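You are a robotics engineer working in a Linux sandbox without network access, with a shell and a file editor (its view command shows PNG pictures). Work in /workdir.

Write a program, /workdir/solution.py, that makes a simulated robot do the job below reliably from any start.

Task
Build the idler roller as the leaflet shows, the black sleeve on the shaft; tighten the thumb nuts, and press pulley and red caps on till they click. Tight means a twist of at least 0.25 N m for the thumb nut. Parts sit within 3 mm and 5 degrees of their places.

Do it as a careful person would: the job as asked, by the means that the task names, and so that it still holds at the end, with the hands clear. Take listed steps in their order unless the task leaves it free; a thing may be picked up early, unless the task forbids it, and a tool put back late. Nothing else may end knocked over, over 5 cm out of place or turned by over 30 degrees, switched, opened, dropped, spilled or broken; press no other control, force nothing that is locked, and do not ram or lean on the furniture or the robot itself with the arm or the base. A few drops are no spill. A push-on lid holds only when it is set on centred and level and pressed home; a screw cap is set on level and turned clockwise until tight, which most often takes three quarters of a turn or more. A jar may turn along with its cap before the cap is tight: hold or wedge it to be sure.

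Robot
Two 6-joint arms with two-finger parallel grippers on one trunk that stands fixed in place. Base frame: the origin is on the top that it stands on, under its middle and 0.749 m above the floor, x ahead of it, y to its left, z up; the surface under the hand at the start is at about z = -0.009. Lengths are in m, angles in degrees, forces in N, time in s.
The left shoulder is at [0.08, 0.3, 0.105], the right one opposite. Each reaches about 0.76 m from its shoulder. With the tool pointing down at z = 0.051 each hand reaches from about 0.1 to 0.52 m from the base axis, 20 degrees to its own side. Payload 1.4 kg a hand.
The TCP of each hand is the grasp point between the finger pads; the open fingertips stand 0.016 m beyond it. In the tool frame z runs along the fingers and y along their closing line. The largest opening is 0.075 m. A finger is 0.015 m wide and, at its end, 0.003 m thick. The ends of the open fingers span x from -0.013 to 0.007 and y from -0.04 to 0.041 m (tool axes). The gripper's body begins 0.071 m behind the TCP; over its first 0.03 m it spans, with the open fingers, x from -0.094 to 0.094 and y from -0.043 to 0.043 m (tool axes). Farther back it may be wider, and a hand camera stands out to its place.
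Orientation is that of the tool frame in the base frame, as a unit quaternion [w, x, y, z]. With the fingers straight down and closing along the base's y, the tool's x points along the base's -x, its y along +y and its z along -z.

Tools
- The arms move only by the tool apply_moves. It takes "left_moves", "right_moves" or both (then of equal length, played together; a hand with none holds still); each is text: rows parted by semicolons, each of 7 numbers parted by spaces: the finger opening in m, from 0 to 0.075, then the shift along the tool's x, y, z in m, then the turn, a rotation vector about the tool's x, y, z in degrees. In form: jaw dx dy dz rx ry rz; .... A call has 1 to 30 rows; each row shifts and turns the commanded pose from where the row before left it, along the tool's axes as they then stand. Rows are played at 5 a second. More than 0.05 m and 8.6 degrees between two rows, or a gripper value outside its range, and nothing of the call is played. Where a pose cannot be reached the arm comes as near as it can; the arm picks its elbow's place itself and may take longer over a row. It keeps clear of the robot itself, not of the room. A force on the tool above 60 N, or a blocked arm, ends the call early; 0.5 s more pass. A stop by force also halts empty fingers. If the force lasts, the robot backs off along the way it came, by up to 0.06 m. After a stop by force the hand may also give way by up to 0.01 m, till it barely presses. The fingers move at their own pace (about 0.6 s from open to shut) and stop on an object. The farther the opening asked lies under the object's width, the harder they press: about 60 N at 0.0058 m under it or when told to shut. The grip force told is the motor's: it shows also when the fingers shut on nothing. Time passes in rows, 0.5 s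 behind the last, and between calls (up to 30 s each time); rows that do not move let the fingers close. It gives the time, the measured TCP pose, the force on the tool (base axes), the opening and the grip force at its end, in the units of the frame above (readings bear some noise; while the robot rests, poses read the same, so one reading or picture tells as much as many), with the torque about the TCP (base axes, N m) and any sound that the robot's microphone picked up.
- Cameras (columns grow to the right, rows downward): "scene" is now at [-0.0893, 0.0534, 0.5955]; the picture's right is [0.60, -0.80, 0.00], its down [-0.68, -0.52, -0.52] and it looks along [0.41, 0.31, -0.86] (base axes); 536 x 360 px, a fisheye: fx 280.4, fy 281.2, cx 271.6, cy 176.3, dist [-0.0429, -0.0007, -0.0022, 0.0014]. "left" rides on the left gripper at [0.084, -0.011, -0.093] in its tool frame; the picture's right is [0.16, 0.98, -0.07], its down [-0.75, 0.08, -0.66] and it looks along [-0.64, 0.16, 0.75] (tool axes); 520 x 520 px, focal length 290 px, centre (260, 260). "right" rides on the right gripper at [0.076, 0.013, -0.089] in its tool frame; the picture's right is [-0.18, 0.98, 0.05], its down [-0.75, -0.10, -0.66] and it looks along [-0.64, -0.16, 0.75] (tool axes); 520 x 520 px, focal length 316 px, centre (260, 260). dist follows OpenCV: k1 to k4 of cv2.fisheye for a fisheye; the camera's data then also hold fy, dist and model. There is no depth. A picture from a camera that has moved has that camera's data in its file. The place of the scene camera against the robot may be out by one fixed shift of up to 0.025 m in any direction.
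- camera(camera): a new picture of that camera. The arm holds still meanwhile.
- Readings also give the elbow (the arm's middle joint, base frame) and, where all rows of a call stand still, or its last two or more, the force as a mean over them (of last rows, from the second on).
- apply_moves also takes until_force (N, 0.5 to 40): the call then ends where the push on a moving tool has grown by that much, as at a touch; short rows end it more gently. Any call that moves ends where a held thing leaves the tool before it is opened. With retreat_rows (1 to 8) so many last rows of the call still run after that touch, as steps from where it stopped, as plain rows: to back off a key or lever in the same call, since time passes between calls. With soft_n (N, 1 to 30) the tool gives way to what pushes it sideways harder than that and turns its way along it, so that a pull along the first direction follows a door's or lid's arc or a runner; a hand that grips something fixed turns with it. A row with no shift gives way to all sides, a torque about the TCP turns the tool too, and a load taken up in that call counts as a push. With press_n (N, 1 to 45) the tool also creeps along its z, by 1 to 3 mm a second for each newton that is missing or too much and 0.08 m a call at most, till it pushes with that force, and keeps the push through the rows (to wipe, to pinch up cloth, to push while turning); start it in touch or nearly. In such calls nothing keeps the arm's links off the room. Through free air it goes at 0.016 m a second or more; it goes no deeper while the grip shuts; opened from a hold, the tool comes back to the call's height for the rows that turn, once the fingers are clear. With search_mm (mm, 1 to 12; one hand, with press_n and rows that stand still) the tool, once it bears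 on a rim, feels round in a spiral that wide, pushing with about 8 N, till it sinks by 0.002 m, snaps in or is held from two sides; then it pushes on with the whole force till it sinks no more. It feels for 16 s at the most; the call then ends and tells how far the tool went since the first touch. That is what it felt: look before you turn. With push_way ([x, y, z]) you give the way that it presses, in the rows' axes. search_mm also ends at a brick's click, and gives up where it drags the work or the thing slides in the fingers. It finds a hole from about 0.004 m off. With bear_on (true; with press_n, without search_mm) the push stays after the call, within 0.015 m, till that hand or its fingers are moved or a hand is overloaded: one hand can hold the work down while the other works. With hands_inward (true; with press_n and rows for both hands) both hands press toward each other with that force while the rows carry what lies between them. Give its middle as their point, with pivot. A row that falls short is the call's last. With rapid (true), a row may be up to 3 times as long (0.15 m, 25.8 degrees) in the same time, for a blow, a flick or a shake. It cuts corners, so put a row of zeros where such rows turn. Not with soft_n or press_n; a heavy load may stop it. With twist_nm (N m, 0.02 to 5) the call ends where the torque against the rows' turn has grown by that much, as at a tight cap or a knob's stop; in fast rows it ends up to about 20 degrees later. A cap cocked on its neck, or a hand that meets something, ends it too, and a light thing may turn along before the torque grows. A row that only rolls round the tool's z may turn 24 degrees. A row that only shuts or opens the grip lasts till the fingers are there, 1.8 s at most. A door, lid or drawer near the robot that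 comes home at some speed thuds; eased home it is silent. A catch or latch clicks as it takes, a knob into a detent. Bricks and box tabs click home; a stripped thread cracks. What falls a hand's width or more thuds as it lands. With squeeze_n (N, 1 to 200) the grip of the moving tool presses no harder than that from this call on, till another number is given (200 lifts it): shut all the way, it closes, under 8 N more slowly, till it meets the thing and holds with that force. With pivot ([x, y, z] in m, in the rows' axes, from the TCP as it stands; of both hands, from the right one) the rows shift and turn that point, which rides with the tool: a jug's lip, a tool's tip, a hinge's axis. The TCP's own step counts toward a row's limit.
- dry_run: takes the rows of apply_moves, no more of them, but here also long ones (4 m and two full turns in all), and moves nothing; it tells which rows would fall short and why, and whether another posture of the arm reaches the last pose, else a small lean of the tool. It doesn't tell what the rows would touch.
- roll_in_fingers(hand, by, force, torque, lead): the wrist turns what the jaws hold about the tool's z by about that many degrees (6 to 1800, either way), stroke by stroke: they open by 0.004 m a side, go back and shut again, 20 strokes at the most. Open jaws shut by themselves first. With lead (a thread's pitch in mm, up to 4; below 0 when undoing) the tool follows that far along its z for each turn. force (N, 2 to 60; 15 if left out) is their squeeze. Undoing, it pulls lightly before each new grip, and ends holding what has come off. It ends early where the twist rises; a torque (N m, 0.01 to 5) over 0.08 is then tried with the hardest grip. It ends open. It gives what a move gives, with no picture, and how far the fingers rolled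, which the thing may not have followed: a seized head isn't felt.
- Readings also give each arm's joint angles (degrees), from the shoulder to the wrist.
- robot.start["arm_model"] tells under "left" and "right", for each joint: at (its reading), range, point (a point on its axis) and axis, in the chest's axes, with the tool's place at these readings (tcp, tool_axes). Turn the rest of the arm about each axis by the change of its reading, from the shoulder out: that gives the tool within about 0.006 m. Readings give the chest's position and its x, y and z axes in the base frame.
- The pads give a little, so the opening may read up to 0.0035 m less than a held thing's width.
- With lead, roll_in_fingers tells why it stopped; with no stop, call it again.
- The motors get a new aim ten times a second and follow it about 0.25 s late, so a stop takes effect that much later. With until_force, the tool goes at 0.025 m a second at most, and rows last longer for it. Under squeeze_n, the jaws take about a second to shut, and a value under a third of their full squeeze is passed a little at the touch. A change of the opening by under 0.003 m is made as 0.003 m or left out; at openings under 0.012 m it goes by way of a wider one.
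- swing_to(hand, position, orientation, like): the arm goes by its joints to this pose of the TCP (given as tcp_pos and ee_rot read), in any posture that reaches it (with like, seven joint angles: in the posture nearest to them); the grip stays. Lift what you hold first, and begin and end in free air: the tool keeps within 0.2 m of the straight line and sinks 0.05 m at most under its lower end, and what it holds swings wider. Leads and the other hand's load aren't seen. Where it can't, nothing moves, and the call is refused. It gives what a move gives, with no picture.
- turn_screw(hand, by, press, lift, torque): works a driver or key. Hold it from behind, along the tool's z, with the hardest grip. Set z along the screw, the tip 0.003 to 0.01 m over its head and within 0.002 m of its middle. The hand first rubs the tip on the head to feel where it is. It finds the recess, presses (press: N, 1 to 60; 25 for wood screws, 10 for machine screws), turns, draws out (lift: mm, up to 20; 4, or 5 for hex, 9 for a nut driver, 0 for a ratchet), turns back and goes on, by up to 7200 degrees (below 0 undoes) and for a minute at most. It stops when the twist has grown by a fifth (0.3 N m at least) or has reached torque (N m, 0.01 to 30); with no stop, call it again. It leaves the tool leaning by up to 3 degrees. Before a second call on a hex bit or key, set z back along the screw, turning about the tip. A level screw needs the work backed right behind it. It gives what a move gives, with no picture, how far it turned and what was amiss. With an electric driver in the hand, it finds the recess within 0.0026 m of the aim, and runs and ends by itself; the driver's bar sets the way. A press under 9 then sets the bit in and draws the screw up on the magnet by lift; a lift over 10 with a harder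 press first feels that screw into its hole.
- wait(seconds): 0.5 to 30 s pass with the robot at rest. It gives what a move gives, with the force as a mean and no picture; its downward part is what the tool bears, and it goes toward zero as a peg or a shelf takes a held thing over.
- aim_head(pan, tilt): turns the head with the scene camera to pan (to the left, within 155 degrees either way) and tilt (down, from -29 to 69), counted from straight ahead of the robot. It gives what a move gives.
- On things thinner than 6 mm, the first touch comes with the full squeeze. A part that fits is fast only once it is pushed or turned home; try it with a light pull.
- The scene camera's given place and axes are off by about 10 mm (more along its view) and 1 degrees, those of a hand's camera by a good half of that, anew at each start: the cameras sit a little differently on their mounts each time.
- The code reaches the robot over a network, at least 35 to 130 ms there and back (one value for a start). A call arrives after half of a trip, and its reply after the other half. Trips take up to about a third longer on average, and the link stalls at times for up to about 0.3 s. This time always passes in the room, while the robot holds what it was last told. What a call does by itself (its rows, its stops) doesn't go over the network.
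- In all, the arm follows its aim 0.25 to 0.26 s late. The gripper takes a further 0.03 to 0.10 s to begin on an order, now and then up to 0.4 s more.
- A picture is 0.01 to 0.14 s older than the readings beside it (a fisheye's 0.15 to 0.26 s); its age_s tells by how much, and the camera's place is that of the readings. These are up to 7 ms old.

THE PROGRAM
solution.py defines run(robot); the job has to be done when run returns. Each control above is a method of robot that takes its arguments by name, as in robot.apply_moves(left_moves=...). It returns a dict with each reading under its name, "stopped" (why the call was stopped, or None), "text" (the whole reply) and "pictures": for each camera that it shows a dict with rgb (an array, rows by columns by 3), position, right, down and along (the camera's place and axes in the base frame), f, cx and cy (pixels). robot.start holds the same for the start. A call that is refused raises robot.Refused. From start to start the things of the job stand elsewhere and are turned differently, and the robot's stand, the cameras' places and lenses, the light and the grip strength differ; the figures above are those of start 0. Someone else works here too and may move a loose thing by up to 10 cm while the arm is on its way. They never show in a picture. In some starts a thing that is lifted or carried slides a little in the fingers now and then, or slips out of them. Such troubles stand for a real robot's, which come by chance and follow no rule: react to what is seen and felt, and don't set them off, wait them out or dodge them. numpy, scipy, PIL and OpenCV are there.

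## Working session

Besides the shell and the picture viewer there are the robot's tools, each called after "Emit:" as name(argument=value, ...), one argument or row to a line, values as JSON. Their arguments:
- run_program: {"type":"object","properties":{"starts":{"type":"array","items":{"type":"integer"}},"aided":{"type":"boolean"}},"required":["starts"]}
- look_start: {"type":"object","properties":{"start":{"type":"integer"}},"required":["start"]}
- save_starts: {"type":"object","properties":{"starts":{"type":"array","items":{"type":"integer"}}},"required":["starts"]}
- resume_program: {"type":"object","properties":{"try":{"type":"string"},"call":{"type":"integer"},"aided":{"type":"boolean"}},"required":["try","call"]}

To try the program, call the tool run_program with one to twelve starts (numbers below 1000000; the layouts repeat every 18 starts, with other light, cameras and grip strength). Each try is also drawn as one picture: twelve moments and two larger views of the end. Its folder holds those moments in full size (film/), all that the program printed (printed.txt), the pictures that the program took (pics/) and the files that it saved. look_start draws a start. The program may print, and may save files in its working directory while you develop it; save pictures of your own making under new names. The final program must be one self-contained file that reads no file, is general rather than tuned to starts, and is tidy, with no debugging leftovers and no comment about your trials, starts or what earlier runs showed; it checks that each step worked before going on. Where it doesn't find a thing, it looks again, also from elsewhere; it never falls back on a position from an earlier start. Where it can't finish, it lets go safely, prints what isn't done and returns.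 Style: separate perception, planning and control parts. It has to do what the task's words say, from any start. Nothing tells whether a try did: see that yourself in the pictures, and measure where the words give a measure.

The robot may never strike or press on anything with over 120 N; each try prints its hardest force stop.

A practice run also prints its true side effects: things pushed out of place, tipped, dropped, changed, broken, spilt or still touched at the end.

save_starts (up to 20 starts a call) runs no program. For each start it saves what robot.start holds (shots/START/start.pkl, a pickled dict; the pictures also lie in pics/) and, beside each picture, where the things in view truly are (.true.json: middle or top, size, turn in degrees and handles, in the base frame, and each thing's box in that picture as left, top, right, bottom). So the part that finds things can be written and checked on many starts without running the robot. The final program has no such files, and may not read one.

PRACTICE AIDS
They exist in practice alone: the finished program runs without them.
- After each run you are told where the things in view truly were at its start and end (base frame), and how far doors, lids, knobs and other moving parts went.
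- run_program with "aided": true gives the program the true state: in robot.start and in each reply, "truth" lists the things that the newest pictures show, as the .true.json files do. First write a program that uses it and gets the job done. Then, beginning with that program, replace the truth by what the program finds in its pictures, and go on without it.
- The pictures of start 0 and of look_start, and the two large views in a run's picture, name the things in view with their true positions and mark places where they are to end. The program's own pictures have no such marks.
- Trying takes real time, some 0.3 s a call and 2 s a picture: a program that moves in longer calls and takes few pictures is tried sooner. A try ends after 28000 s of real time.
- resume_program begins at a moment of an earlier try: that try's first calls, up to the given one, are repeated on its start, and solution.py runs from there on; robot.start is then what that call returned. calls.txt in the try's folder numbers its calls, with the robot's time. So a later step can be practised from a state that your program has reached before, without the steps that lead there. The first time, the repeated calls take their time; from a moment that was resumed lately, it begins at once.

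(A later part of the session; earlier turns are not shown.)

```bash
cd /workdir; cat src/i_*.py
```

```text
# ======================================================================================
# The job: taking things, putting them down and pushing them
# ======================================================================================

FINGERTIPS = np.array([1, 0, TIP])


def spiral(way, count=18):
    """Offsets that circle a way ever wider."""
    across = unit(np.cross(way, X if abs(way[2]) > 0.5 else Z))
    return [rot(way * 62 * k) @ across * (0.8 + 0.11 * k) for k in range(count)]


class Hands(Bench):
    """Takes things and brings them to a place on the bed, watching with the hand camera all the way."""

    def __init__(self, robot):
        super().__init__(robot)
        self.origins = {}   # held thing -> the pose from which it was taken

    def look(self, arm, *things):
        """Takes a picture; returns which of the things, held or not, are missed in it."""
        picture = self.eyes.picture(arm)
        return [thing for thing in things
                if not (self.eyes.follow_held if thing in arm.held else self.eyes.follow)(picture, arm, thing)]

    def see(self, arm, *things):
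        """Takes a picture that has to show these things; looks a little farther for those that it misses."""
        missed = self.look(arm, *things)
        for thing in missed:
            self.belief.shake(thing, 6, 4 if thing is self.bed else 12)
        for thing in missed and self.look(arm, *missed):
            if thing is not self.bed and thing not in arm.held:
                self.forget(thing)
            raise Trouble(f"the {thing.kind.name} is not where it was")

    def measure(self, arm, thing, shift, tilt, picture=None, leniency=LIKELY):
        """Whether a built-in thing is seen; if so its place, doubtful by this much in its own axes, is corrected."""
        place, picture = thing.place, picture or self.eyes.picture(arm)
        self.belief.shake(self.bed, 1, 0.5)
        if not self.eyes.follow(picture, arm, self.bed):
            return False
        self.belief.tie(thing, place, spread(shift, tilt, thing.pose))
        slides = int(np.broadcast_to(shift, 3)[2] * 1.5)
        starts = [thing.pose @ pose(Z * 1.5 * k) for k in range(-slides, slides + 1)]
        seen = self.eyes.follow(picture, arm, thing, *starts, leniency=leniency)
        self.belief.mount(thing, inv(self.bed.pose) @ thing.pose if seen else place)
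        return bool(seen)

    def confirm(self, arm, thing, place, most_shift=2.2, most_tilt=5.0):
        """Checks that a thing which was let go sits at its place; if not, it counts as loose again."""
        seen = None
        for yaw in (None, 30, -30):
            picture = None
            if yaw:
                picture, arm = self.picture_of(thing.middle, 190, yaw)
            self.belief.mount(thing, place)
            if arm and self.measure(arm, thing, 2, 6, picture):
                seen, (shift, tilt) = thing.place, gap(thing.place, place)
                if shift < most_shift and tilt < most_tilt:
                    return self.belief.mount(thing, place)
        self.belief.tie(thing, place if seen is None else seen, spread(1.5, 5))
        if seen is None:
            self.forget(thing)
        raise Trouble(f"the {thing.kind.name} does not sit at its place")

    def grip(self, arm, thing, grasp, width):
        """Shuts the fingers; returns the thing's pose in the tool frame."""
        arm.set_jaws(0, squeeze_n=200)
        if not -4.5 < arm.width - width < 2:
            self.forget(*{thing} & {*self.belief.loose()})
            raise Trouble(f"the fingers missed the {thing.kind.name}")
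        return pose((inv(arm.tool) @ thing.pose @ grasp)[:3, 3] * [1, 0, 1]) @ inv(grasp)

    def take(self, arm, thing, grasp, width):
        """Picks the thing up with the tool at this pose in its frame, unless it lies otherwise than it seemed."""
        def above(height):
            return shifted(thing.pose @ grasp, Z * height)

        heights = apply(thing.pose, thing.kind.shape.points)[:, 2] - apply(above(0), FINGERTIPS)[2]
        clear, last_bit = heights.max() + 5, 2.0 * (heights.min() > -1)
        self.travel(arm, above(LOOK_HEIGHT), min(WIDE_OPEN, width + 30))
        self.belief.shake(thing, 2, 3)
        planned = thing.pose
        self.review(self.eyes.picture(arm), arm, thing)
        if max(gap(thing.pose, planned)) > 15:
            return False
        self.see(arm, thing)
        arm.opening = width + GAP_TO_TAKE
        arm.glide(above(clear))
        self.see(arm, thing)
        arm.settle(above(clear), (3, 2, 4, 3, 3, 3))
        arm.glide(above(last_bit))
        self.see(arm, thing)
        for height in (last_bit, last_bit + 1.5):
            if arm.settle(above(height), (1.3, 1.5, 1.3, 2, 2, 2), tries=4):
                break
        if gap(arm.tool, above(height))[0] > 4:
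            raise Trouble(f"the fingers do not get round the {thing.kind.name}")
        if height:
            arm.sink(arm.tool[2, 3] - above(-last_bit)[2, 3])
        arm.held[thing] = Fit(self.grip(arm, thing, grasp, width), spread((1, 0.4, 0.8), (1.5, 2, 1.5)))
        self.origins[thing] = thing.pose
        self.lift(arm, 25)
        self.see(arm, thing)
        return True

    def lift(self, arm, height):
        """Raises the hand straight up, or by the shoulder where that is out of reach."""
        goal = shifted(arm.tool, Z * height)
        if joint_margin(self.belief.rough_joints(arm.side, goal)) > 0:
            arm.glide(goal)
        else:
            arm.sink(-height)

    def bring(self, arm, thing, errand):
        """Carries a held thing to an errand's first station; returns the turn of it that suits the hand best."""
        grasp = inv(arm.held[thing].pose)
        _, spin = self.planner.reach(arm.side, thing, errand, grasp, arm.width, GAP_TO_LEAVE, reserve=0)
        if spin is None:
            raise Trouble(f"the {thing.kind.name} sits badly in the fingers")
        self.travel(arm, errand.stations[0] @ spin @ grasp)
        return spin

    def fetch(self, kind, places, sides=tuple(SIDES), wish=Errand.wish):
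        """Gets a part into a hand that can hold it at all these places on the bed, and to the first of them.

        Returns the arm, the thing and the places, turned as the hand has the thing.
        """
        stopover_cost = STOPOVER_COST
        for _ in range(MOST_STOPOVERS + 4):
            self.survey([kind])
            things = self.belief.loose([kind])
            if not things:
                raise Trouble(f"no {kind.name} is to be seen")
            errand = Errand([self.bed.pose @ place for place in places], sides, wish)
            in_the_way = [thing for thing in things if gap(thing.pose, errand.stations[-1])[0] < 30]
            leg = self.planner.first_leg(in_the_way or things, errand, stopover_cost)
            if not leg:
                self.forget(*things)
                raise Trouble(f"no hand can bring a {kind.name} to its place")
            arm = self.arms[leg.side]
            if not self.take(arm, leg.thing, leg.grasp, leg.width):
                continue
            if not leg.stopover:
                return arm, leg.thing, places @ self.bring(arm, leg.thing, errand)
            self.set_down(arm, leg.thing, leg.stopover.stations[-1] @ self.bring(arm, leg.thing, leg.stopover))
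            stopover_cost *= 3
        raise Trouble(f"the {kind.name} does not come to lie as needed")

    def set_down(self, arm, thing, frame):
        """Lays a held thing down from a little above this pose."""
        self.look(arm, thing)
        arm.glide(shifted(frame, Z * 4) @ inv(arm.held[thing].pose))
        arm.settle(shifted(frame, Z * 3), (2, 2, 2, 3, 3, 3), arm.held[thing].pose, tries=3)
        arm.sink((arm.tool @ arm.held[thing].pose)[2, 3] - frame[2, 3] + 3)
        self.release(arm, GAP_TO_TAKE)
        self.lay(thing)
        self.lift(arm, LOOK_HEIGHT)
        self.see(arm, thing)

    def release(self, arm, gap_wanted=GAP_TO_LEAVE):
        self.link.relax(arm)
        for thing, grip in arm.held.items():
            self.belief.put(thing, arm.tool @ grip.pose)
            self.belief.constrain({**self.belief.hand_slopes(arm.side, arm.joints, thing.pose), thing: np.eye(6)},
                                  np.zeros(6), spread(2, 4))
        arm.held = {}
        arm.set_jaws(arm.width + gap_wanted + 1)

    def place_of(self, arm, carried):
        """Where on the bed a pose that the hand carries is."""
        return inv(self.bed.pose) @ arm.tool @ carried

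    def align(self, arm, thing, place, tolerances, at=np.eye(4)):
        """Brings the held thing to a place on the bed, as closely as the camera confirms.

        The tolerances hold at a pose in the held thing's frame.
        """
        for leeway in (1.2, 1.2, 1.2, 1.4, 1.6, 2, 2.5, 3, 4, 6):
            self.see(arm, self.bed, thing)
            goal, carried = self.bed.pose @ place @ at, arm.held[thing].pose @ at
            if norm(arm.misfit(goal, tolerances, carried)[0]) < leeway:
                return
            if not arm.settle(goal, tolerances, carried, tries=6) and leeway in (1.4, 2.5):
                arm.friction, arm.bias = FRICTION, np.zeros(6)
                arm.renew_aim()
        raise Trouble(f"the {thing.kind.name} cannot be lined up")

    def hover(self, arm, thing, place, height, tolerances):
        """Lines the held thing up at the pose from which it sinks by this height to a place."""
        self.belief.shake(self.bed, 1, 0.5)
        self.see(arm, self.bed, thing)
        above = inv(self.bed.pose) @ arm.raised(self.bed.pose @ place, height)
        arm.glide(self.bed.pose @ shifted(above, Z * 2) @ inv(arm.held[thing].pose))
        self.align(arm, thing, above, tolerances)

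    def lower(self, arm, carried, place, enough, offsets):
        """Whether a carried pose gets down to within enough of a place; where it lands short, it feels for the way in."""
        def height():
            return self.place_of(arm, carried)[2, 3] - place[2, 3]

        arm.sink(height() + 2.5)
        push = Push(arm, carried, -Z)
        return self.link.wriggle([push], 3, offsets, lambda: height() < enough)

    def touch(self, arm, thing, point, way, force, opening, doubt, short=2, others=(), final=None):
        """Puts the fingertips a little short of a point of a built-in thing; returns their pose in the tool frame.

        The hand stands so that it can push the thing to a final place, with the other arm as it is or at others.
        """
        place, others = thing.place, [self.arms[OPPOSITE[arm.side]].joints, *others]
        self.belief.mount(thing, place if final is None else final)
        face, run_up = pose(apply(thing.pose, point), self.bed.pose[:3, :3]), gap(place, thing.place)[0]
        tool = self.planner.pushing(arm.side, face[:3, 3], way, force, opening, others, run_up)
        tips, face = None if tool is None else inv(tool) @ shifted(face, -way * GAP_TO_PUSH), inv(thing.pose) @ face
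        self.belief.mount(thing, place)
        if tips is None:
            raise Trouble(f"the {arm.side} hand cannot get at the {thing.kind.name}")
        self.travel(arm, shifted(thing.pose @ face, Z * 5 - way * 24) @ inv(tips), opening, alone=False)
        for distance in (short + 10, short + 2):
            self.measure(arm, thing, doubt, 0.05)
            arm.glide(shifted(thing.pose @ face, -way * distance) @ inv(tips))
        if not self.measure(arm, thing, np.minimum(doubt, 2), 0.05):
            raise Trouble(f"the {thing.kind.name} is not seen at its place")
        arm.settle(shifted(thing.pose @ face, -way * short), (1.3, 1.2, 1.2, 2, 2, 2), tips, tries=6)
        if gap(arm.tool @ tips, shifted(thing.pose @ face, -way * short))[0] > 5:
            raise Trouble(f"something is in the {arm.side} hand's way")
        return tips

    def free_hands(self):
        """Gets both hands clear of the work; what one still holds goes back to where it was taken."""
        for arm in self.arms.values():
            for thing, grip in arm.held.items():
                thing.pose = arm.tool @ grip.pose
            arm.set_jaws(arm.opening)
            if arm.held and arm.width < 3:
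                self.forget(arm.held.popitem()[0])
            if not arm.held and arm.width > arm.opening + 3:
                self.release(arm)
            if arm.tool[2, 3] < self.belief.table + 100:
                self.lift(arm, self.belief.table + 110 - arm.tool[2, 3])
        for arm in self.arms.values():
            for thing, grip in list(arm.held.items()):
                try:
                    self.travel(arm, shifted(self.origins[thing], Z * 25) @ inv(grip.pose))
                finally:
                    self.set_down(arm, thing, self.origins[thing])
```

```bash
cd /workdir; cat src/j_*.py
```

```text
# ======================================================================================
# The job: the steps of the leaflet
# ======================================================================================

ENDS = {"right": 1, "left": -1}
HOLLOW_UP, HOLLOW_DOWN = np.array([-Y, -Z, X]).T, np.array([Y, Z, X]).T
SHAFT_BACK, SHAFT_FORWARD, MOUTH_X = -20.0, 5.5, 77.0   # along the bed
SHELLS_END = PEDESTAL_X + SHELL_HALF
SHAFT_LIFT = 10.0                                       # degrees, for the sleeve to pass over the shell
NUT_TRAVEL, PITCH, NUT_OPENING = 8.5, 0.95, 38.0
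TIGHT = 0.32                                            # N m, with a margin for the wrist's friction
RED_CAP_Z = 54.3
ATTEMPTS = 8


class Job(Hands):
    """Builds the roller step by step. A step that fails is begun again from how things are then."""

    def __init__(self, robot):
        super().__init__(robot)
        self.clicks_before = {}     # thing to be pressed on -> clicks heard before it was set on

    def steps(self):
        yield "finding the bed and the parts", self.prepare
        for name, end in ENDS.items():
            yield f"the {name} lower shell", functools.partial(self.lay_lower_shell, end)
        yield "the shaft", self.lay_shaft
        yield "the sleeve", self.slide_on_sleeve
        yield "setting on the pulley", self.set_on_pulley
        yield "pressing the pulley home", self.press_pulley
        for name, end in ENDS.items():
            yield f"the {name} upper shell", functools.partial(self.lay_upper_shell, end)
        for name, end in ENDS.items():
            yield f"the {name} bearing cap", functools.partial(self.set_on_cap, end)
        for (name, end), (row, across) in itertools.product(ENDS.items(), (("far", 1), ("near", -1))):
            yield f"the {row} {name} thumb nut", functools.partial(self.screw_on_nut, end, across)
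        for name, end in ENDS.items():
            yield f"setting on the {name} red cap", functools.partial(self.set_on_red_cap, end)
            yield f"pressing the {name} red cap home", functools.partial(self.press_red_cap, end)

    def persist(self, name, step):
        """Whether a step gets done in a few attempts."""
        for attempt in range(ATTEMPTS):
            try:
                if attempt:
                    self.free_hands()
                if attempt and step != self.prepare:
                    self.check_bed()
                step()
                self.planner.conclude(worked=True)
                return True
            except Trouble as trouble:
                print(f"Trouble with {name}: {trouble}.")
                self.planner.conclude(worked=False)
        return False

    def stand_clear(self):
        self.free_hands()
        for arm in self.arms.values():
            self.park(arm)

    def place(self, x, y, z, matrix=np.eye(3)):
        return pose(np.array([x, y, z]) * self.belief.scale, matrix)

    def on_axis(self, x, lift=0.0):
        """A place on the shaft's axis, with its right end lifted by some degrees."""
        place = self.place(x, 0, AXIS_Z - 0.3) @ ALONG_X
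        return turned(place, Y * -lift, self.place(-SHELLS_END, 0, AXIS_Z)[:3, 3])

    def along(self, place):
        return place[0, 3] / self.belief.scale

    def sitting(self, kind, place):
        """The built-in thing of a kind at about this place, if there is one."""
        return next((thing for thing in self.belief.all(kind) if thing.place is not None and gap(thing.place, place)[0] < 25), None)

    def leave(self, arm, thing, place, **limits):
        self.release(arm)
        self.lift(arm, 35)
        self.confirm(arm, thing, place, **limits)

    def lay_lower_shell(self, end):
        seat = self.place(end * PEDESTAL_X, 0, AXIS_Z, HOLLOW_UP)
        arm, shell, (*_, seat) = self.fetch(SHELL, way_in(seat, Z * 30))
        self.hover(arm, shell, shifted(seat, Z * 7), 5, (1.3, 1.5, 0.6, 2, 2, 2))
        if not self.lower(arm, arm.held[shell].pose, seat, 2.5, self.to_and_fro()):
            raise Trouble("the shell does not go into its seat")
        self.leave(arm, shell, seat, most_tilt=15)

    def to_and_fro(self):
        return [self.bed.pose[:3, 0] * offset for offset in (1, -1, 1.5, -1.5, 2, -2, 2.5, -2.5, 3, -3)]

    def lay_shaft(self):
        arm, shaft, (*_, seat) = self.fetch(SHAFT, way_in(self.on_axis(SHAFT_BACK), Z * 45))
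        self.hover(arm, shaft, shifted(seat, Z * 4), 8, (1, 1, 1.5, 1, 1, 10))
        arm.glide(self.bed.pose @ shifted(seat, Z * 2) @ inv(arm.held[shaft].pose), 5)
        self.lower(arm, arm.held[shaft].pose, seat, 3, [])
        self.leave(arm, shaft, seat, most_shift=6, most_tilt=7)

    def camera_outward(self, tools):
        """Rates hand poses by whether the camera looks over the held part at the bed."""
        return np.where(tools[:, :3, 0] @ self.bed.pose[:3, 0] > 0, 0, np.inf)

    def behind_head(self, shaft, force, others=()):
        """Puts the left fingertips behind the shaft's head; returns their pose in the tool frame."""
        return self.touch(self.arms["left"], shaft, Z * -SHAFT_HALF * self.belief.scale, self.bed.pose[:3, 0], force,
                          opening=0, doubt=(0.1, 0.1, 7), short=8, others=others, final=self.on_axis(SHAFT_FORWARD))

    def advance_shaft(self, shaft, tips):
        """Pushes the shaft forward with the left fingertips."""
        left = self.arms["left"]
        start, goal = self.along(self.place_of(left, tips)), SHAFT_FORWARD - SHAFT_HALF
        for x in np.linspace(start, goal, 2 + int(abs(goal - start) / 7))[1:]:
            left.settle(self.bed.pose @ self.place(x, 0, AXIS_Z), (1, 2, 2, 4, 4, 4), tips, tries=3)
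        self.belief.mount(shaft, self.on_axis(SHAFT_FORWARD))

    def thread(self, kind, half, later, wish):
        """Holds a part's bore before the end of the shaft, and pushes the shaft into it from behind.

        Returns the part, its pose in the right tool, the later places and the left fingertips' pose in their tool.
        """
        left, right, shaft = self.arms["left"], self.arms["right"], self.belief.all(SHAFT)[0]
        outside = self.on_axis(SHAFT_FORWARD + SHAFT_HALF + half + 5)
        places = [shifted(self.on_axis(MOUTH_X + half), Z * 45), shifted(outside, Z * 35), outside, self.on_axis(MOUTH_X + half)]
        _, thing, (_, over, outside, ready, *later) = self.fetch(kind, places + later, ("right",), wish)
        mouth = pose(Z * -half * self.belief.scale * np.sign(ready[0, 2]))
        self.belief.mount(shaft, self.on_axis(self.along(shaft.place)))
        for place in (over, shifted(outside, Z * 3)):
            self.see(right, self.bed, thing)
            right.glide(self.bed.pose @ place @ inv(right.held[thing].pose))
        room = X * (SHAFT_FORWARD - SHAFT_BACK)     # which the left hand gives before the right one comes near
        others = [self.belief.joints("right", self.bed.pose @ shifted(place, room) @ inv(right.held[thing].pose)) for place in later]
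        tips = self.behind_head(shaft, LIGHT_PUSH, others)
        jutting = max(0, self.along(shaft.place) + SHAFT_HALF + 5 - MOUTH_X)
        right.glide(self.bed.pose @ shifted(ready, X * (jutting + 2)) @ inv(right.held[thing].pose), 5)
        self.align(right, thing, shifted(ready, X * jutting), (0.6, 0.6, 1.5, 2, 2, 8), mouth)
        self.advance_shaft(shaft, tips)
        carried, way = right.held[thing].pose, self.bed.pose[:3, 0]
        for short in np.arange(0, jutting - 2, 6)[::-1]:
            if not right.settle(self.bed.pose @ shifted(ready, X * short) @ mouth, (1, 1, 2.5, 3, 3, 10), carried @ mouth, tries=3):
                break

        def entered():
            return self.along(self.place_of(left, tips)) + 2 * SHAFT_HALF - self.along(self.place_of(right, carried @ mouth)) > 6

        pushes = [Push(right, carried @ mouth, -way), Push(left, tips, way)]
        if not self.link.wriggle(pushes, 4, spiral(way), entered):
            self.link.relax(left, right)
            right.glide(shifted(right.tool, way * 15), 4)
            raise Trouble(f"the {kind.name} does not go onto the shaft")
        self.link.relax(left, right)
        right.held = {}
        self.belief.mount(thing, self.place_of(right, carried))
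        return thing, carried, later, tips

    def slide_on_sleeve(self):
        """Threads the sleeve on, lifts the shaft's end by it and slides it over the right shell to the middle."""
        left, right = self.arms["left"], self.arms["right"]
        start = MOUTH_X + SLEEVE_HALF - 2
        later = [self.on_axis(start, SHAFT_LIFT), self.on_axis(PEDESTAL_X, SHAFT_LIFT), self.on_axis(0, SHAFT_LIFT), self.on_axis(0)]

        def wish(tools):
            return self.camera_outward(tools) + 40 * np.maximum(tools[:, :3, 2] @ self.bed.pose[:3, 0] + 0.35, 0)**2

        sleeve, carried, (*_, seat), tips = self.thread(SLEEVE, SLEEVE_HALF, later, wish)
        spin = inv(self.on_axis(0)) @ seat

        def go(x, lift):
            tool = self.bed.pose @ self.on_axis(x, lift) @ spin @ inv(carried)
            right.nudge(self.belief.joints("right", tool) - right.joints, free=lift == SHAFT_LIFT)

        right.set_jaws(0, squeeze_n=8)
        go(start, 0)
        right.bias = right.bias + right.lead_for(Z * 1.5)
        for lift in np.linspace(0, SHAFT_LIFT, 5)[1:]:
            go(start, lift)
        for x in np.linspace(start, 22, 11)[1:]:
            go(x, SHAFT_LIFT)
        left.glide(shifted(left.tool, self.bed.pose[:3, 0] * (SHAFT_BACK + 3 - SHAFT_FORWARD)))
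        for x, lift in ((14, SHAFT_LIFT), (6, SHAFT_LIFT), (-1, SHAFT_LIFT), (-1, 6), (-1, 3.5)):
            go(x, lift)
        right.bias = np.zeros(6)
        self.lower(right, carried, seat, 3, self.to_and_fro())
        self.belief.mount(self.belief.all(SHAFT)[0], self.on_axis(SHAFT_BACK))
        left.glide(shifted(left.tool, Z * 10 - self.bed.pose[:3, 0] * 15))
        self.leave(right, sleeve, seat, most_shift=3.5, most_tilt=3)

    def set_on_pulley(self):
        left, right, clicks = self.arms["left"], self.arms["right"], self.link.clicks
        pulley, carried, (seat,), tips = self.thread(PULLEY, PULLEY_HALF, [self.on_axis(MOUTH_X + PULLEY_HALF)], self.camera_outward)
        self.clicks_before[pulley], way = clicks, self.bed.pose[:3, 0]
        pushes = [Push(right, carried, -way), Push(left, tips, way)]
        short = self.place_of(right, carried)[0, 3] - seat[0, 3]
        self.link.ramp({right: pushes[0].aim(6, shift=-way * short), left: pushes[1].aim(6)}, rows=8)
        self.link.relax(left, right)
        self.leave(right, pulley, seat, most_shift=6, most_tilt=8)

    def press_pulley(self):
        """Presses the pulley on with the right fingertips, against the left ones behind the shaft's head."""
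        left, right, way = self.arms["left"], self.arms["right"], self.bed.pose[:3, 0]
        shaft, pulley = self.belief.all(SHAFT)[0], self.belief.all(PULLEY)[0]
        self.belief.mount(pulley, self.on_axis(self.along(pulley.place)))
        left_tips = self.behind_head(shaft, HARDEST_PUSH)
        self.advance_shaft(shaft, left_tips)
        right_tips = self.touch(right, pulley, (0, 2, PULLEY_HALF * self.belief.scale), -way, HARDEST_PUSH,
                                opening=20, doubt=(0.1, 0.1, 4))
        if self.link.clicks == self.clicks_before[pulley]:
            self.link.press(25, Push(right, right_tips, -way), Push(left, left_tips, way))
        right.glide(shifted(right.tool, way * 15 + Z * 10))
        left.glide(shifted(left.tool, -way * 15 + Z * 10))
        for arm in (left, right):
            self.lift(arm, 40)
        if self.link.clicks == self.clicks_before[pulley]:
            raise Trouble("the pulley did not click")
        self.belief.mount(pulley, self.on_axis(SHAFT_HALF))

    def lay_upper_shell(self, end):
        def crosswise(tools):
            return np.where(abs(tools[:, :3, 1] @ self.bed.pose[:3, 0]) < 0.5, 0, np.inf)

        seat = self.place(end * PEDESTAL_X, 0, AXIS_Z, HOLLOW_DOWN)
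        arm, shell, (*_, seat) = self.fetch(SHELL, way_in(seat, Z * 35), wish=crosswise)
        for offset in (0.8, 2.2, -0.4, -1.6):
            self.hover(arm, shell, shifted(seat, X * offset + Z * 5), 5, (1, 1.5, 0.5, 1.5, 2, 2))
            if self.lower(arm, arm.held[shell].pose, shifted(seat, Z), 1.5, []):
                break
            arm.sink(-7)
        else:
            raise Trouble("the shell does not go down on the shaft")
        arm.settle(self.bed.pose @ shifted(seat, Z * 1.5), (2, 2, 0.7, 3, 3, 4), arm.held[shell].pose, tries=3)
        self.leave(arm, shell, seat)

    def set_on_cap(self, end):
        seat = self.place(end * PEDESTAL_X, 0, AXIS_Z)
        studs = (STUD_TOP - AXIS_Z) * self.belief.scale
        arm, cap, (*_, seat) = self.fetch(CAP, way_in(seat, Z * 45))
        self.hover(arm, cap, shifted(seat, Z * (studs - 1)), 5, (0.5, 0.5, 2.5, 2, 2, 0.8))
        carried = arm.held[cap].pose
        if not self.lower(arm, carried, shifted(seat, Z * (studs - 6)), 3, spiral(Z)):
            raise Trouble("the cap does not go onto the studs")
        arm.glide(self.bed.pose @ shifted(seat, Z * 5) @ inv(carried), 4)
        if not self.lower(arm, carried, seat, 2, self.to_and_fro()):
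            raise Trouble("the cap does not go down on the shell")
        self.leave(arm, cap, seat)

    def best_stroke(self, seat, nut):
        """The arm, the grasp and the row of turns that suit a nut at this seat: a long stroke, and upright."""
        frames, options = way_in(self.bed.pose @ seat, Z * 15), []
        for tilt, arm in itertools.product((0, 10, -10, 20, -20, 30, -30), self.nearest_arms(frames[0][:3, 3])):
            grasp = NUT.grasps[TILTS.index(tilt)]
            turns = self.planner.stroke(arm.side, frames, grasp, NUT_OPENING, [nut])
            options.append((min(len(turns), 26) * (1 - abs(tilt) / 100 - 0.2 * bool(tilt)), arm, grasp, turns))
        return max(options, key=lambda option: option[0])[1:]

    def screw_on_nut(self, end, across):
        """Sets a nut on its stud and turns it down, stroke by stroke, till it is tight."""
        def as_for_turning(tools):
            return np.where(tools[:, 2, :3] @ grasp[2, :3] > 0.992, 0, np.inf)

        seat = self.place(end * PEDESTAL_X, across * STUD_Y, AXIS_Z + EAR)
        start = shifted(seat, Z * NUT_TRAVEL * self.belief.scale)
        nut, carried = self.sitting(NUT, seat), None
        arm, grasp, turns = self.best_stroke(seat, nut)
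        if len(turns) < 4:
            raise Trouble("no hand can turn a nut there")
        if nut:
            self.travel(arm, self.bed.pose @ shifted(start, Z * 25) @ turns[len(turns) // 2] @ grasp, NUT_OPENING)
            self.measure(arm, nut, (0.2, 0.2, 3), 0.3)
            arm.glide(self.bed.pose @ start @ turns[len(turns) // 2] @ grasp)
        else:
            _, nut, (*_, start) = self.fetch(NUT, way_in(start, Z * 25), (arm.side,), as_for_turning)
            self.hover(arm, nut, shifted(start, Z * 4), 4, (0.5, 0.5, 2, 1.5, 1.5, 30))
            if not self.lower(arm, arm.held[nut].pose, start, 1.5, spiral(Z)):
                raise Trouble("the nut does not go onto its stud")
            carried = arm.held.pop(nut).pose
            self.belief.mount(nut, start)

        def spun(some_turns, rise, hold):
            frame = self.bed.pose @ shifted(seat, Z * (nut.place[2, 3] - seat[2, 3] + rise))
            return [self.belief.joints(arm.side, frame @ each @ hold) for each in some_turns]

        def reached():
            return int(np.argmin([gap(arm.tool, self.bed.pose @ seat @ each @ grasp)[1] for each in turns]))

        stiff = 0
        for _ in range(int(np.ceil((NUT_TRAVEL + 4) / PITCH * 45 / (len(turns) - 1)))):
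            if carried is not None:
                near_seat = stiff > 0 or nut.place[2, 3] - seat[2, 3] < 2
                twist = self.twist(arm, spun(turns[reached():], -2, inv(carried)), near_seat)
                stiff = 0 if twist < TIGHT / 2 else stiff + (twist > TIGHT)
                self.link.relax(arm)
                arm.set_jaws(NUT_OPENING)
            if stiff >= 2:
                break
            if stiff:
                arm.renew_aim()
            arm.follow(spun(turns[reached()::-1], 2, grasp))
            self.belief.mount(nut, shifted(seat, Z * (nut.place[2, 3] - seat[2, 3])) @ turns[0])
            if not (self.measure(arm, nut, (0.2, 0.2, 1), 0.3) or self.measure(arm, nut, (0.4, 0.4, 3), 1, leniency=EXPECTED)):
                raise Trouble("the nut is not seen on its stud")
            arm.settle(nut.pose @ grasp, (1.2, 1.5, 1.5, 2, 2, 10))
            carried = self.grip(arm, nut, grasp, NUT.widths[0])
        arm.set_jaws(NUT_OPENING)
        self.lift(arm, 30)
        if nut.place[2, 3] - seat[2, 3] > 2:
            raise Trouble("the nut does not run down to the cap")
        if stiff < 2:
            raise Trouble("the nut does not get tight")
        self.belief.mount(nut, seat)

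    def twist(self, arm, path, near_seat):
        """Turns the hand along a path, or till the nut is tight; returns the greatest twist felt.

        Near the seat it does so a little at a time, and bears down so that the bed stays put.
        """
        aims, rows = np.array(arm.aims_along(path)) + arm.lead_for(-Z * 10 * near_seat), 3 if near_seat else 15
        greatest = 0
        for first in range(0, len(path), rows):
            arm.play(aims[first:first + rows], path[first:first + rows], rest=0)
            greatest = max(greatest, arm.moment[2])
            if greatest > TIGHT:
                break
        return greatest

    def set_on_red_cap(self, end):
        seat = self.place(end * PEDESTAL_X, 0, RED_CAP_Z)
        cap = self.sitting(CAP, seat)
        arm, red_cap, (*_, seat) = self.fetch(RED_CAP, way_in(seat, Z * 30))
        self.clicks_before[red_cap] = self.link.clicks
        self.measure(arm, cap, (0.5, 0.5, 0.1), (0.1, 0.1, 1))
        seat = shifted(seat, (cap.place[:3, 3] - seat[:3, 3]) * [1, 1, 0])
        self.hover(arm, red_cap, shifted(seat, Z * 5.5), 4, (0.5, 0.5, 2, 2, 2, 30))
        if not self.lower(arm, arm.held[red_cap].pose, seat, 2.5, spiral(Z)):
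            raise Trouble("the red cap does not go onto its nipple")
        self.link.press(7, Push(arm, arm.held[red_cap].pose, -Z))
        self.leave(arm, red_cap, shifted(seat, Z), most_shift=3, most_tilt=12)

    def press_red_cap(self, end):
        red_cap = self.sitting(RED_CAP, self.place(end * PEDESTAL_X, 0, RED_CAP_Z))
        if self.link.clicks == self.clicks_before[red_cap]:
            arm = self.nearest_arms(red_cap.middle)[0]
            self.park(self.arms[OPPOSITE[arm.side]])
            tips = self.touch(arm, red_cap, Z * RED_HEIGHT * self.belief.scale, -Z, HARDEST_PUSH, opening=6, doubt=0.5)
            self.link.press(9, Push(arm, tips, -Z))
            self.lift(arm, 30)
        if self.link.clicks == self.clicks_before[red_cap]:
            raise Trouble("the red cap did not click")


def run(robot):
    job = Job(robot)
    to_do = list(job.steps())
    while to_do and job.persist(*to_do[0]):
        to_do.pop(0)
    job.persist("standing clear", job.stand_clear)
    print("Not done: " + ", ".join(name for name, _ in to_do) + "." if to_do else "The idler roller is built.")
```

```bash
cd /workdir; cat dev/harness.py; cat dev/s2.sh; cat dev/lg.sh; cat dev/off.py; cat dev/ed.py; cat dev/show.py | head -60
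```

```text
# ---- development harness ----
import pickle,time,traceback,base64,zlib,os
np.set_printoptions(precision=2,suppress=True,linewidth=200)
NAMES={'bearing shell':SHELL,'idler shaft':SHAFT,'roller sleeve':SLEEVE,'belt pulley':PULLEY,'bearing cap':CAP,'thumb nut':NUT,'nipple cap':RED_CAP,'bearing bed':BED}
class DV: calls=0;clock=0;truth=[];pics=[];f=None;n=0;bench=None;t0=time.process_time();last=None
def log(*a):
    if DV.f is None: DV.f=open('log.txt','w')
    print('%4d %6.1f'%(DV.calls,DV.clock),*[round(float(x),2) if isinstance(x,(float,np.floating)) else x for x in a],file=DV.f,flush=True)
class Proxy:
    def __init__(s,r): s.r=r;s.start=r.start;s.Refused=r.Refused
    def __getattr__(s,n):
        def f(**k):
            DV.calls+=1
            try: r=getattr(s.r,n)(**k)
            except s.Refused as e: log('REFUSED',n,str(e)[:300]);raise
            DV.clock=r.get('clock',DV.clock)
            if n=='camera': DV.truth=r.get('truth') or [];DV.n+=1
            else: DV.last=r
            x=[l for l in r['text'].split('\n') if l.strip() and 'joints allow' not in l and not l.startswith(('left_','right_','clock','chest','head pan'))] if n!='camera' or 'heard' in r['text'] else []
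            if x or r.get('stopped'): log('  >>',n,{a:b for a,b in k.items() if 'moves' not in a and a not in('position','orientation')},' | '.join(x)[:600])
            return r
        return f
def truth_of(thing):
    c=[t for t in DV.truth if NAMES.get(t['name']) is thing.kind]
    if c:
        t=min(c,key=lambda t:norm(np.array(t['centre'])*1000-thing.middle))
        if norm(np.array(t['centre'])*1000-thing.middle)<60: return t
def wrap(cls,name,after=None,before=None):
    f=getattr(cls,name)
    def g(*a,**k):
        if before: before(*a,**k)
        r=f(*a,**k)
        if after: after(r,*a,**k)
        return r
    setattr(cls,name,g)
def rec(picture):
    if not hasattr(picture,'rec'):
        picture.rec=dict(n=DV.n,call=DV.calls,focal=picture.focal,centre=picture.centre+.5,white=picture.white,fits=[],truth=DV.truth,jpg=cv2.imencode('.jpg',picture.rgb,[1,96,cv2.IMWRITE_JPEG_SAMPLING_FACTOR,cv2.IMWRITE_JPEG_SAMPLING_FACTOR_444])[1].tobytes() if picture.size[0]!=520 else None);DV.pics.append(picture.rec)
    return picture.rec
def _pic(p,s,arm): rec(p).update(side=arm.side,camera=p.camera,tool=arm.tool,width=arm.width,joints=arm.joints,scale=s.belief.scale,table=s.belief.table,things=[(t.kind.name,t.pose) for t in s.belief.things])
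wrap(Eyes,'picture',_pic)
_refine=refine
def refine(*a,**k):
    DV.fit=_refine(*a,**k);return DV.fit
def _match(r,s,picture,thing,doubt,*a,**k):
    f=r or DV.fit;d=difference(f.pose,thing.pose)
    rec(picture)['fits'].append(dict(kind=thing.kind.name,prior=inv(picture.camera)@thing.pose,pose=inv(picture.camera)@f.pose,camera=picture.camera,doubt=doubt,ok=bool(r),support=f.support))
    log('    p%d'%DV.n,thing.kind.name,'ok' if r else 'NOT SEEN','s%.2f v%.2f'%(f.support,f.shown),d.round(1),'m%.0f'%(d@np.linalg.solve(doubt,d)))
wrap(Eyes,'match',_match)
def _settle(r,s,goal,tol,carried=np.eye(4),**k): log('   settle',r,DV.calls-DV.c0,(s.misfit(goal,tol,carried)[0]*tol).round(1))
wrap(Arm,'settle',_settle,lambda *a,**k:setattr(DV,'c0',DV.calls))
wrap(Bench,'calibrate_camera',lambda r,s,arm:log('mount',arm.side,r,s.eyes.mounts[arm.side][:3,3],s.eyes.whites[arm.side]))
def state(b):
    B=b.belief;log('scale',B.scale*100,'table',B.table)
    for s in SIDES: log(s,B.values[s,'offsets'],difference(B.values[s,'base'],pose(arm_base(s))),difference(B.values[s,'hand'],np.eye(4)))
    for t in B.things: log('  ',t.kind.name,t.middle.round(1),t.pose[:3,2],t.pose[2,1],t.place is not None)
class _P(pickle.Pickler):
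    def persistent_id(s,o):
        if isinstance(o,Proxy): return 'robot'
        if isinstance(o,Kind): return 'k'+o.name
        if isinstance(o,type) and globals().get(o.__name__) is o and o.__name__!='Rotation': return 'c'+o.__name__
        if isinstance(o,Outline): return 'none'
class _U(pickle.Unpickler):
    def persistent_load(s,i): return DV.robot if i=='robot' else None if i=='none' else globals()[i[1:]] if i[0]=='c' else [k for k in NAMES.values() if k.name==i[1:]][0]
def checkpoint(b,name):
    f=b.planner.furniture;b.planner.furniture=[];_P(open('ck%04d.pkl'%DV.calls,'wb')).dump(b);b.planner.furniture=f;log('== CHECKPOINT',name,'cpu',time.process_time()-DV.t0)
def restore(robot):
    import io
    b=_U(io.BytesIO(zlib.decompress(base64.b64decode(CK)))).load();b.belief.resize();b.planner.goals=[];b.planner.mishaps=[];b.furnish();DV.calls=CK_CALL;return b
def bedrel(t):
    u=[x for x in DV.truth if x['name']=='bearing bed']
    if u: DV.bedt=u[0]
    u=getattr(DV,'bedt',None)
    if u: return (rot(Z*-(u['yaw']%180-180))@(np.array(t['centre'])-[*u['centre'][:2],u['foot_top_z'][0]])*1000).round(1)
def tr(b,thing):
    t=truth_of(thing)
    if t: log('  TRUTH',thing.kind.name,bedrel(t),t['yaw'],t['tilt'],'belief',apply(inv(b.bed.pose),thing.middle).round(1))
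def onbed():
    return ' '.join('%s%s/%s'%(t['name'].split()[-1][:3],bedrel(t),t['tilt']) for t in DV.truth if t['name'] in NAMES and t['name']!='bearing bed' and bedrel(t) is not None and abs(bedrel(t)[0])<110 and abs(bedrel(t)[1])<50)
class Stop(Exception): pass
_print=print
def print(*a,**k):
    if 'file' in k: return _print(*a,**k)
    log('PRINT',*a)
    if 'Trouble' in a[0]: log('   at',' < '.join('%s:%d'%(f.name,f.lineno) for f in traceback.extract_tb(__import__('sys').exc_info()[2])[::-1] if f.name!='g'))
_persist=Job.persist
def persist(b,name,step):
    names=[n for n,_ in b.steps()];i=names.index(name) if name in names else 99
    if i<getattr(b,'dev_done',0): return True
    if i>=globals().get('STOP',999): raise Stop
    log('== STEP',i,name);r=_persist(b,name,step);log('== RESULT',i,r,onbed(),'bed',getattr(DV,'bedt',{}).get('centre'),getattr(DV,'bedt',{}).get('yaw'))
    if i==0: state(b)
    if r and i<99: b.dev_done=i+1;checkpoint(b,name)
    if not r and globals().get('QUIT'): raise Stop
    return r
Job.persist=persist
_run=run;_Job=Job
def run(robot):
    global Job
    DV.robot=robot=Proxy(robot);b=None
    try:
        b=DV.bench=restore(robot) if 'CK' in globals() else Job(robot)
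        def once(robot):
            global Job
            Job=_Job;return b
        if 'main' in globals(): main(b)
        Job=once;_run(robot)
    except Stop: pass
    except Exception: log('CRASH',traceback.format_exc()[-1500:]);_print(traceback.format_exc()[-80:])
    log('END cpu',time.process_time()-DV.t0);pickle.dump(DV.pics,open('pics.pkl','wb'));pickle.dump(DV.moves,open('moves.pkl','wb'))
def _n0(s,step,**k): DV.nj=s.joints;DV.na=s.aim-s.motors
def verbose(): wrap(Arm,'nudge',lambda r,s,step,**k:log('      nudge',step.round(2),'got',(s.joints-DV.nj).round(2),'lead',DV.na.round(1),(s.aim-s.motors).round(1)),_n0)
def forces(): return [np.round(DV.last[s+'_force']) for s in SIDES]
wrap(Planner,'first_leg',lambda r,s,*a:r and log(' LEG' if len(a)<4 else ' LOWLEG',r.thing.kind.name,r.thing.middle.round(),r.side,[i for i,g in enumerate(r.thing.kind.grasps) if np.allclose(g,r.grasp)],r.stopover and r.stopover.stations[-1][:3,3].round()))
wrap(Hands,'grip',lambda r,s,arm,thing,grasp,width:log('  grip',arm.width,width,difference(r,inv(grasp)).round(1)))
wrap(Hands,'align',lambda r,s,arm,thing,*a:tr(s,thing))
wrap(Hands,'measure',lambda r,s,arm,thing,*a,**k:(log('  measure',r,thing.kind.name,thing.place[:3,3].round(1)),tr(s,thing)))
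wrap(Hands,'lower',lambda r,s,arm,carried,place,*a:log('  lower',r,difference(s.place_of(arm,carried),place).round(1)))
wrap(Link,'ramp',lambda r,s,aims,**k:log('    ramp',*[(a.side[0],apply(inv(a.belief.bed.pose)@a.tool,FINGERTIPS).round(1).tolist()) for a in aims],*forces()))
wrap(Eyes,'better_pose',lambda r,s,p,t,f:r is not None and log(' BETTER',t.kind.name,f and f.support,difference(r,t.pose).round()))
def _h0(s,p,arm,t): DV.hp=arm.held[t].pose
wrap(Eyes,'follow_held',lambda r,s,p,arm,t:r and max(gap(arm.held[t].pose,DV.hp))>5 and log(' HELD',t.kind.name,r.support,difference(arm.held[t].pose,DV.hp).round()),_h0)
DV.moves=[]
_call=Link.call
def call(s,name,paths,**k):
    try: _call(s,name,paths,**k)
    finally:
        for a in paths: DV.moves.append(dict(call=DV.calls,name=name,side=a.side,aim=a.aim,motors=a.motors,joints=a.joints,tool=a.tool,bed=a.belief.bed.pose,width=a.width,force=DV.last[a.side+'_force'],moment=a.moment,text=DV.last['text'][:0]+('J' if 'joints allow' in DV.last['text'] else ''),rows=k.get(a.side+'_moves','').count(';')+1))
Link.call=call
def _ra(s):
    DV.ra=s.aim-s.motors
wrap(Arm,'renew_aim',lambda r,s:abs(DV.ra-(s.aim-s.motors)).max()>1 and log(' AIM',s.side,DV.ra.round(1),(s.aim-s.motors).round(1)),_ra)
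wrap(Job,'twist',lambda r,s,arm,path,w:log('  twist',r,len(path),w,arm.moment,arm.width))
W=${W:-210} sh /workdir/dev/sum.sh $1 | grep -v " LEG\|heard: snap\|torque grew" | sed 's/PRINT Trouble with//; s/ < persist.*//; s/:[0-9]* </ </g; s/:[0-9]*$//; s/  */ /g'
# lg.sh run from [to]
awk -v a=$2 -v b=${3:-99999} '$1+0>=a && $1+0<=b' /workdir/runs/$1/log.txt | grep -v "True [0-9]*$\|False [0-9]*$\| left \[\| right \[" | sed 's/  */ /g; s/\[ /[/g; s/\. / /g; s/ \]/]/g; s/^ *\([0-9]*\) [0-9.]* /\1 /; s/ p[0-9]* / /; s/ ok / /' | cut -c1-${W:-400}
# offline: load a checkpoint;  b=loadck(path)
exec(open('/workdir/dev/lib.py').read());use('abcdefghij',globals())
import os;os.chdir('/tmp')
exec(open('/workdir/dev/harness.py').read());DV.robot=None;print=_print
def loadck(p):
    b=_U(open('/workdir/runs/'+p,'rb')).load();b.belief.resize();b.planner.goals=[];b.planner.mishaps=[];b.furnish();return b
def at_call(b,run,call):
    """puts things and arms as they were in the picture nearest to the call"""
    R=[r for r in load(run,'pics.pkl') if 'side' in r];r=min(R,key=lambda r:abs(r['call']-call))
    K={k.name:k for k in (BED,*PARTS)};b.belief.things=[b.bed]+[Thing(K[n],p) for n,p in r['things'] if n!='bed']
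    for s,a in b.arms.items():
        a.slack=np.zeros(6);a.motors=a.aim=r['joints'] if s==r['side'] else b.planner.parking(s)
    return r
import glob
def ck(run,i):
    f=sorted(glob.glob('/workdir/runs/%s/ck*'%run));return loadck(f[min(i,len(f)-1)][14:])
def desc(l): return l and (l.side[0],[i for i,g in enumerate(l.thing.kind.grasps) if np.allclose(g,l.grasp)][0],l.stopover and l.stopover.stations[-1][:3,3].round().tolist())
import glob
def ed(letter,*pairs):
    p=glob.glob(f'/workdir/src/{letter}_*.py')[0] if len(letter)==1 else letter;s=open(p).read()
    for a,b in zip(pairs[::2],pairs[1::2]):
        assert s.count(a)==1,(s.count(a),a)
        s=s.replace(a,b)
    open(p,'w').write(s)
def redef(letter,text):
    """replace the def (function or method) with the same name and indent"""
    import re
    p=glob.glob(f'/workdir/src/{letter}_*.py')[0];s=open(p).read();text=text.strip('\n')
    ind,name=re.match(r'( *)def (\w+)',text).groups()
    m=list(re.finditer(rf'^{ind}def {name}\(.*\n(?:(?:{ind} .*)?\n)*',s,re.M));assert len(m)==1,(name,len(m));m=m[0]
    tail=len(m.group())-len(m.group().rstrip('\n'))
    open(p,'w').write(s[:m.start()]+text+'\n'*tail+s[m.end():])
# show.py run cols size spec...   spec = call[:kindprefix[:pad]] ; no kind -> whole picture ; kind '-' raw zoom on the fingertips
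exec(open('/workdir/dev/lib.py').read());use('abcd',globals())
KN={k.name:k for k in (BED,*PARTS)}
def getpic(run,call,R=None):
    run=glob.glob(f'/workdir/runs/{run}')[0];R=R or pickle.load(open(run+'/pics.pkl','rb'));R=[r for r in R if 'side' in r]
    i=min(range(len(R)),key=lambda i:abs(R[i]['call']-call));r=R[i]
    fs=[f for f in sorted(glob.glob(run+'/pics/*.png'),key=lambda f:int(f.split('/')[-1].split('_')[0])) if 'scene' not in f]
    rgb=cv2.imdecode(np.frombuffer(r['jpg'],np.uint8),1) if r.get('jpg') else cv2.imread(fs[len(fs)-len(R)+i])[:,:,::-1].copy()
    for k in KN.values(): k.resize(r['scale'])
    return Picture(rgb,r['focal'],r['centre'],r['camera'],r['white'],[(hand_shape(r['side'],round(r['width'])),r['tool'])]),r
if __name__=='__main__':
    ims=[];run=sys.argv[1]
    for spec in sys.argv[4:]:
        if '_' in spec: run=spec;continue
        s=spec.split(':');P,r=getpic(run,int(s[0]));F=r['fits'];size=int(sys.argv[3])
        if len(s)>1 and s[1]=='-':
            u=P.project(apply(r['tool'],[0,0,TIP])).astype(int);h=int(s[2]) if len(s)>2 else 90;k=size/2/h
            im=cv2.warpAffine(P.rgb,np.array([[-k,0,size/2+u[0]*k],[0,-k,size/2+u[1]*k]]),(size,size),flags=cv2.INTER_CUBIC);im=(255*(im/255.)**.7).astype(np.uint8);cv2.putText(im,str(r['call']),(3,13),0,.45,(255,255,0));ims.append(im);continue
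        if len(s)>1: F=[f for f in F if s[1] in f['kind']][:1] or F
        items=[(KN[f['kind']].shape,P.camera@f['pose']) for f in F]
        items=[(a,b,[x for x in items if x[1] is not b]) for a,b in items]
        ims.append(overlay(P,items,size,'%d '%r['call']+' '.join('%.2f'%f['support'] for f in F[:4]),full=len(s)==1,pad=float(s[2]) if len(s)>2 else 1.6))
    grid(ims,int(sys.argv[2]))
```

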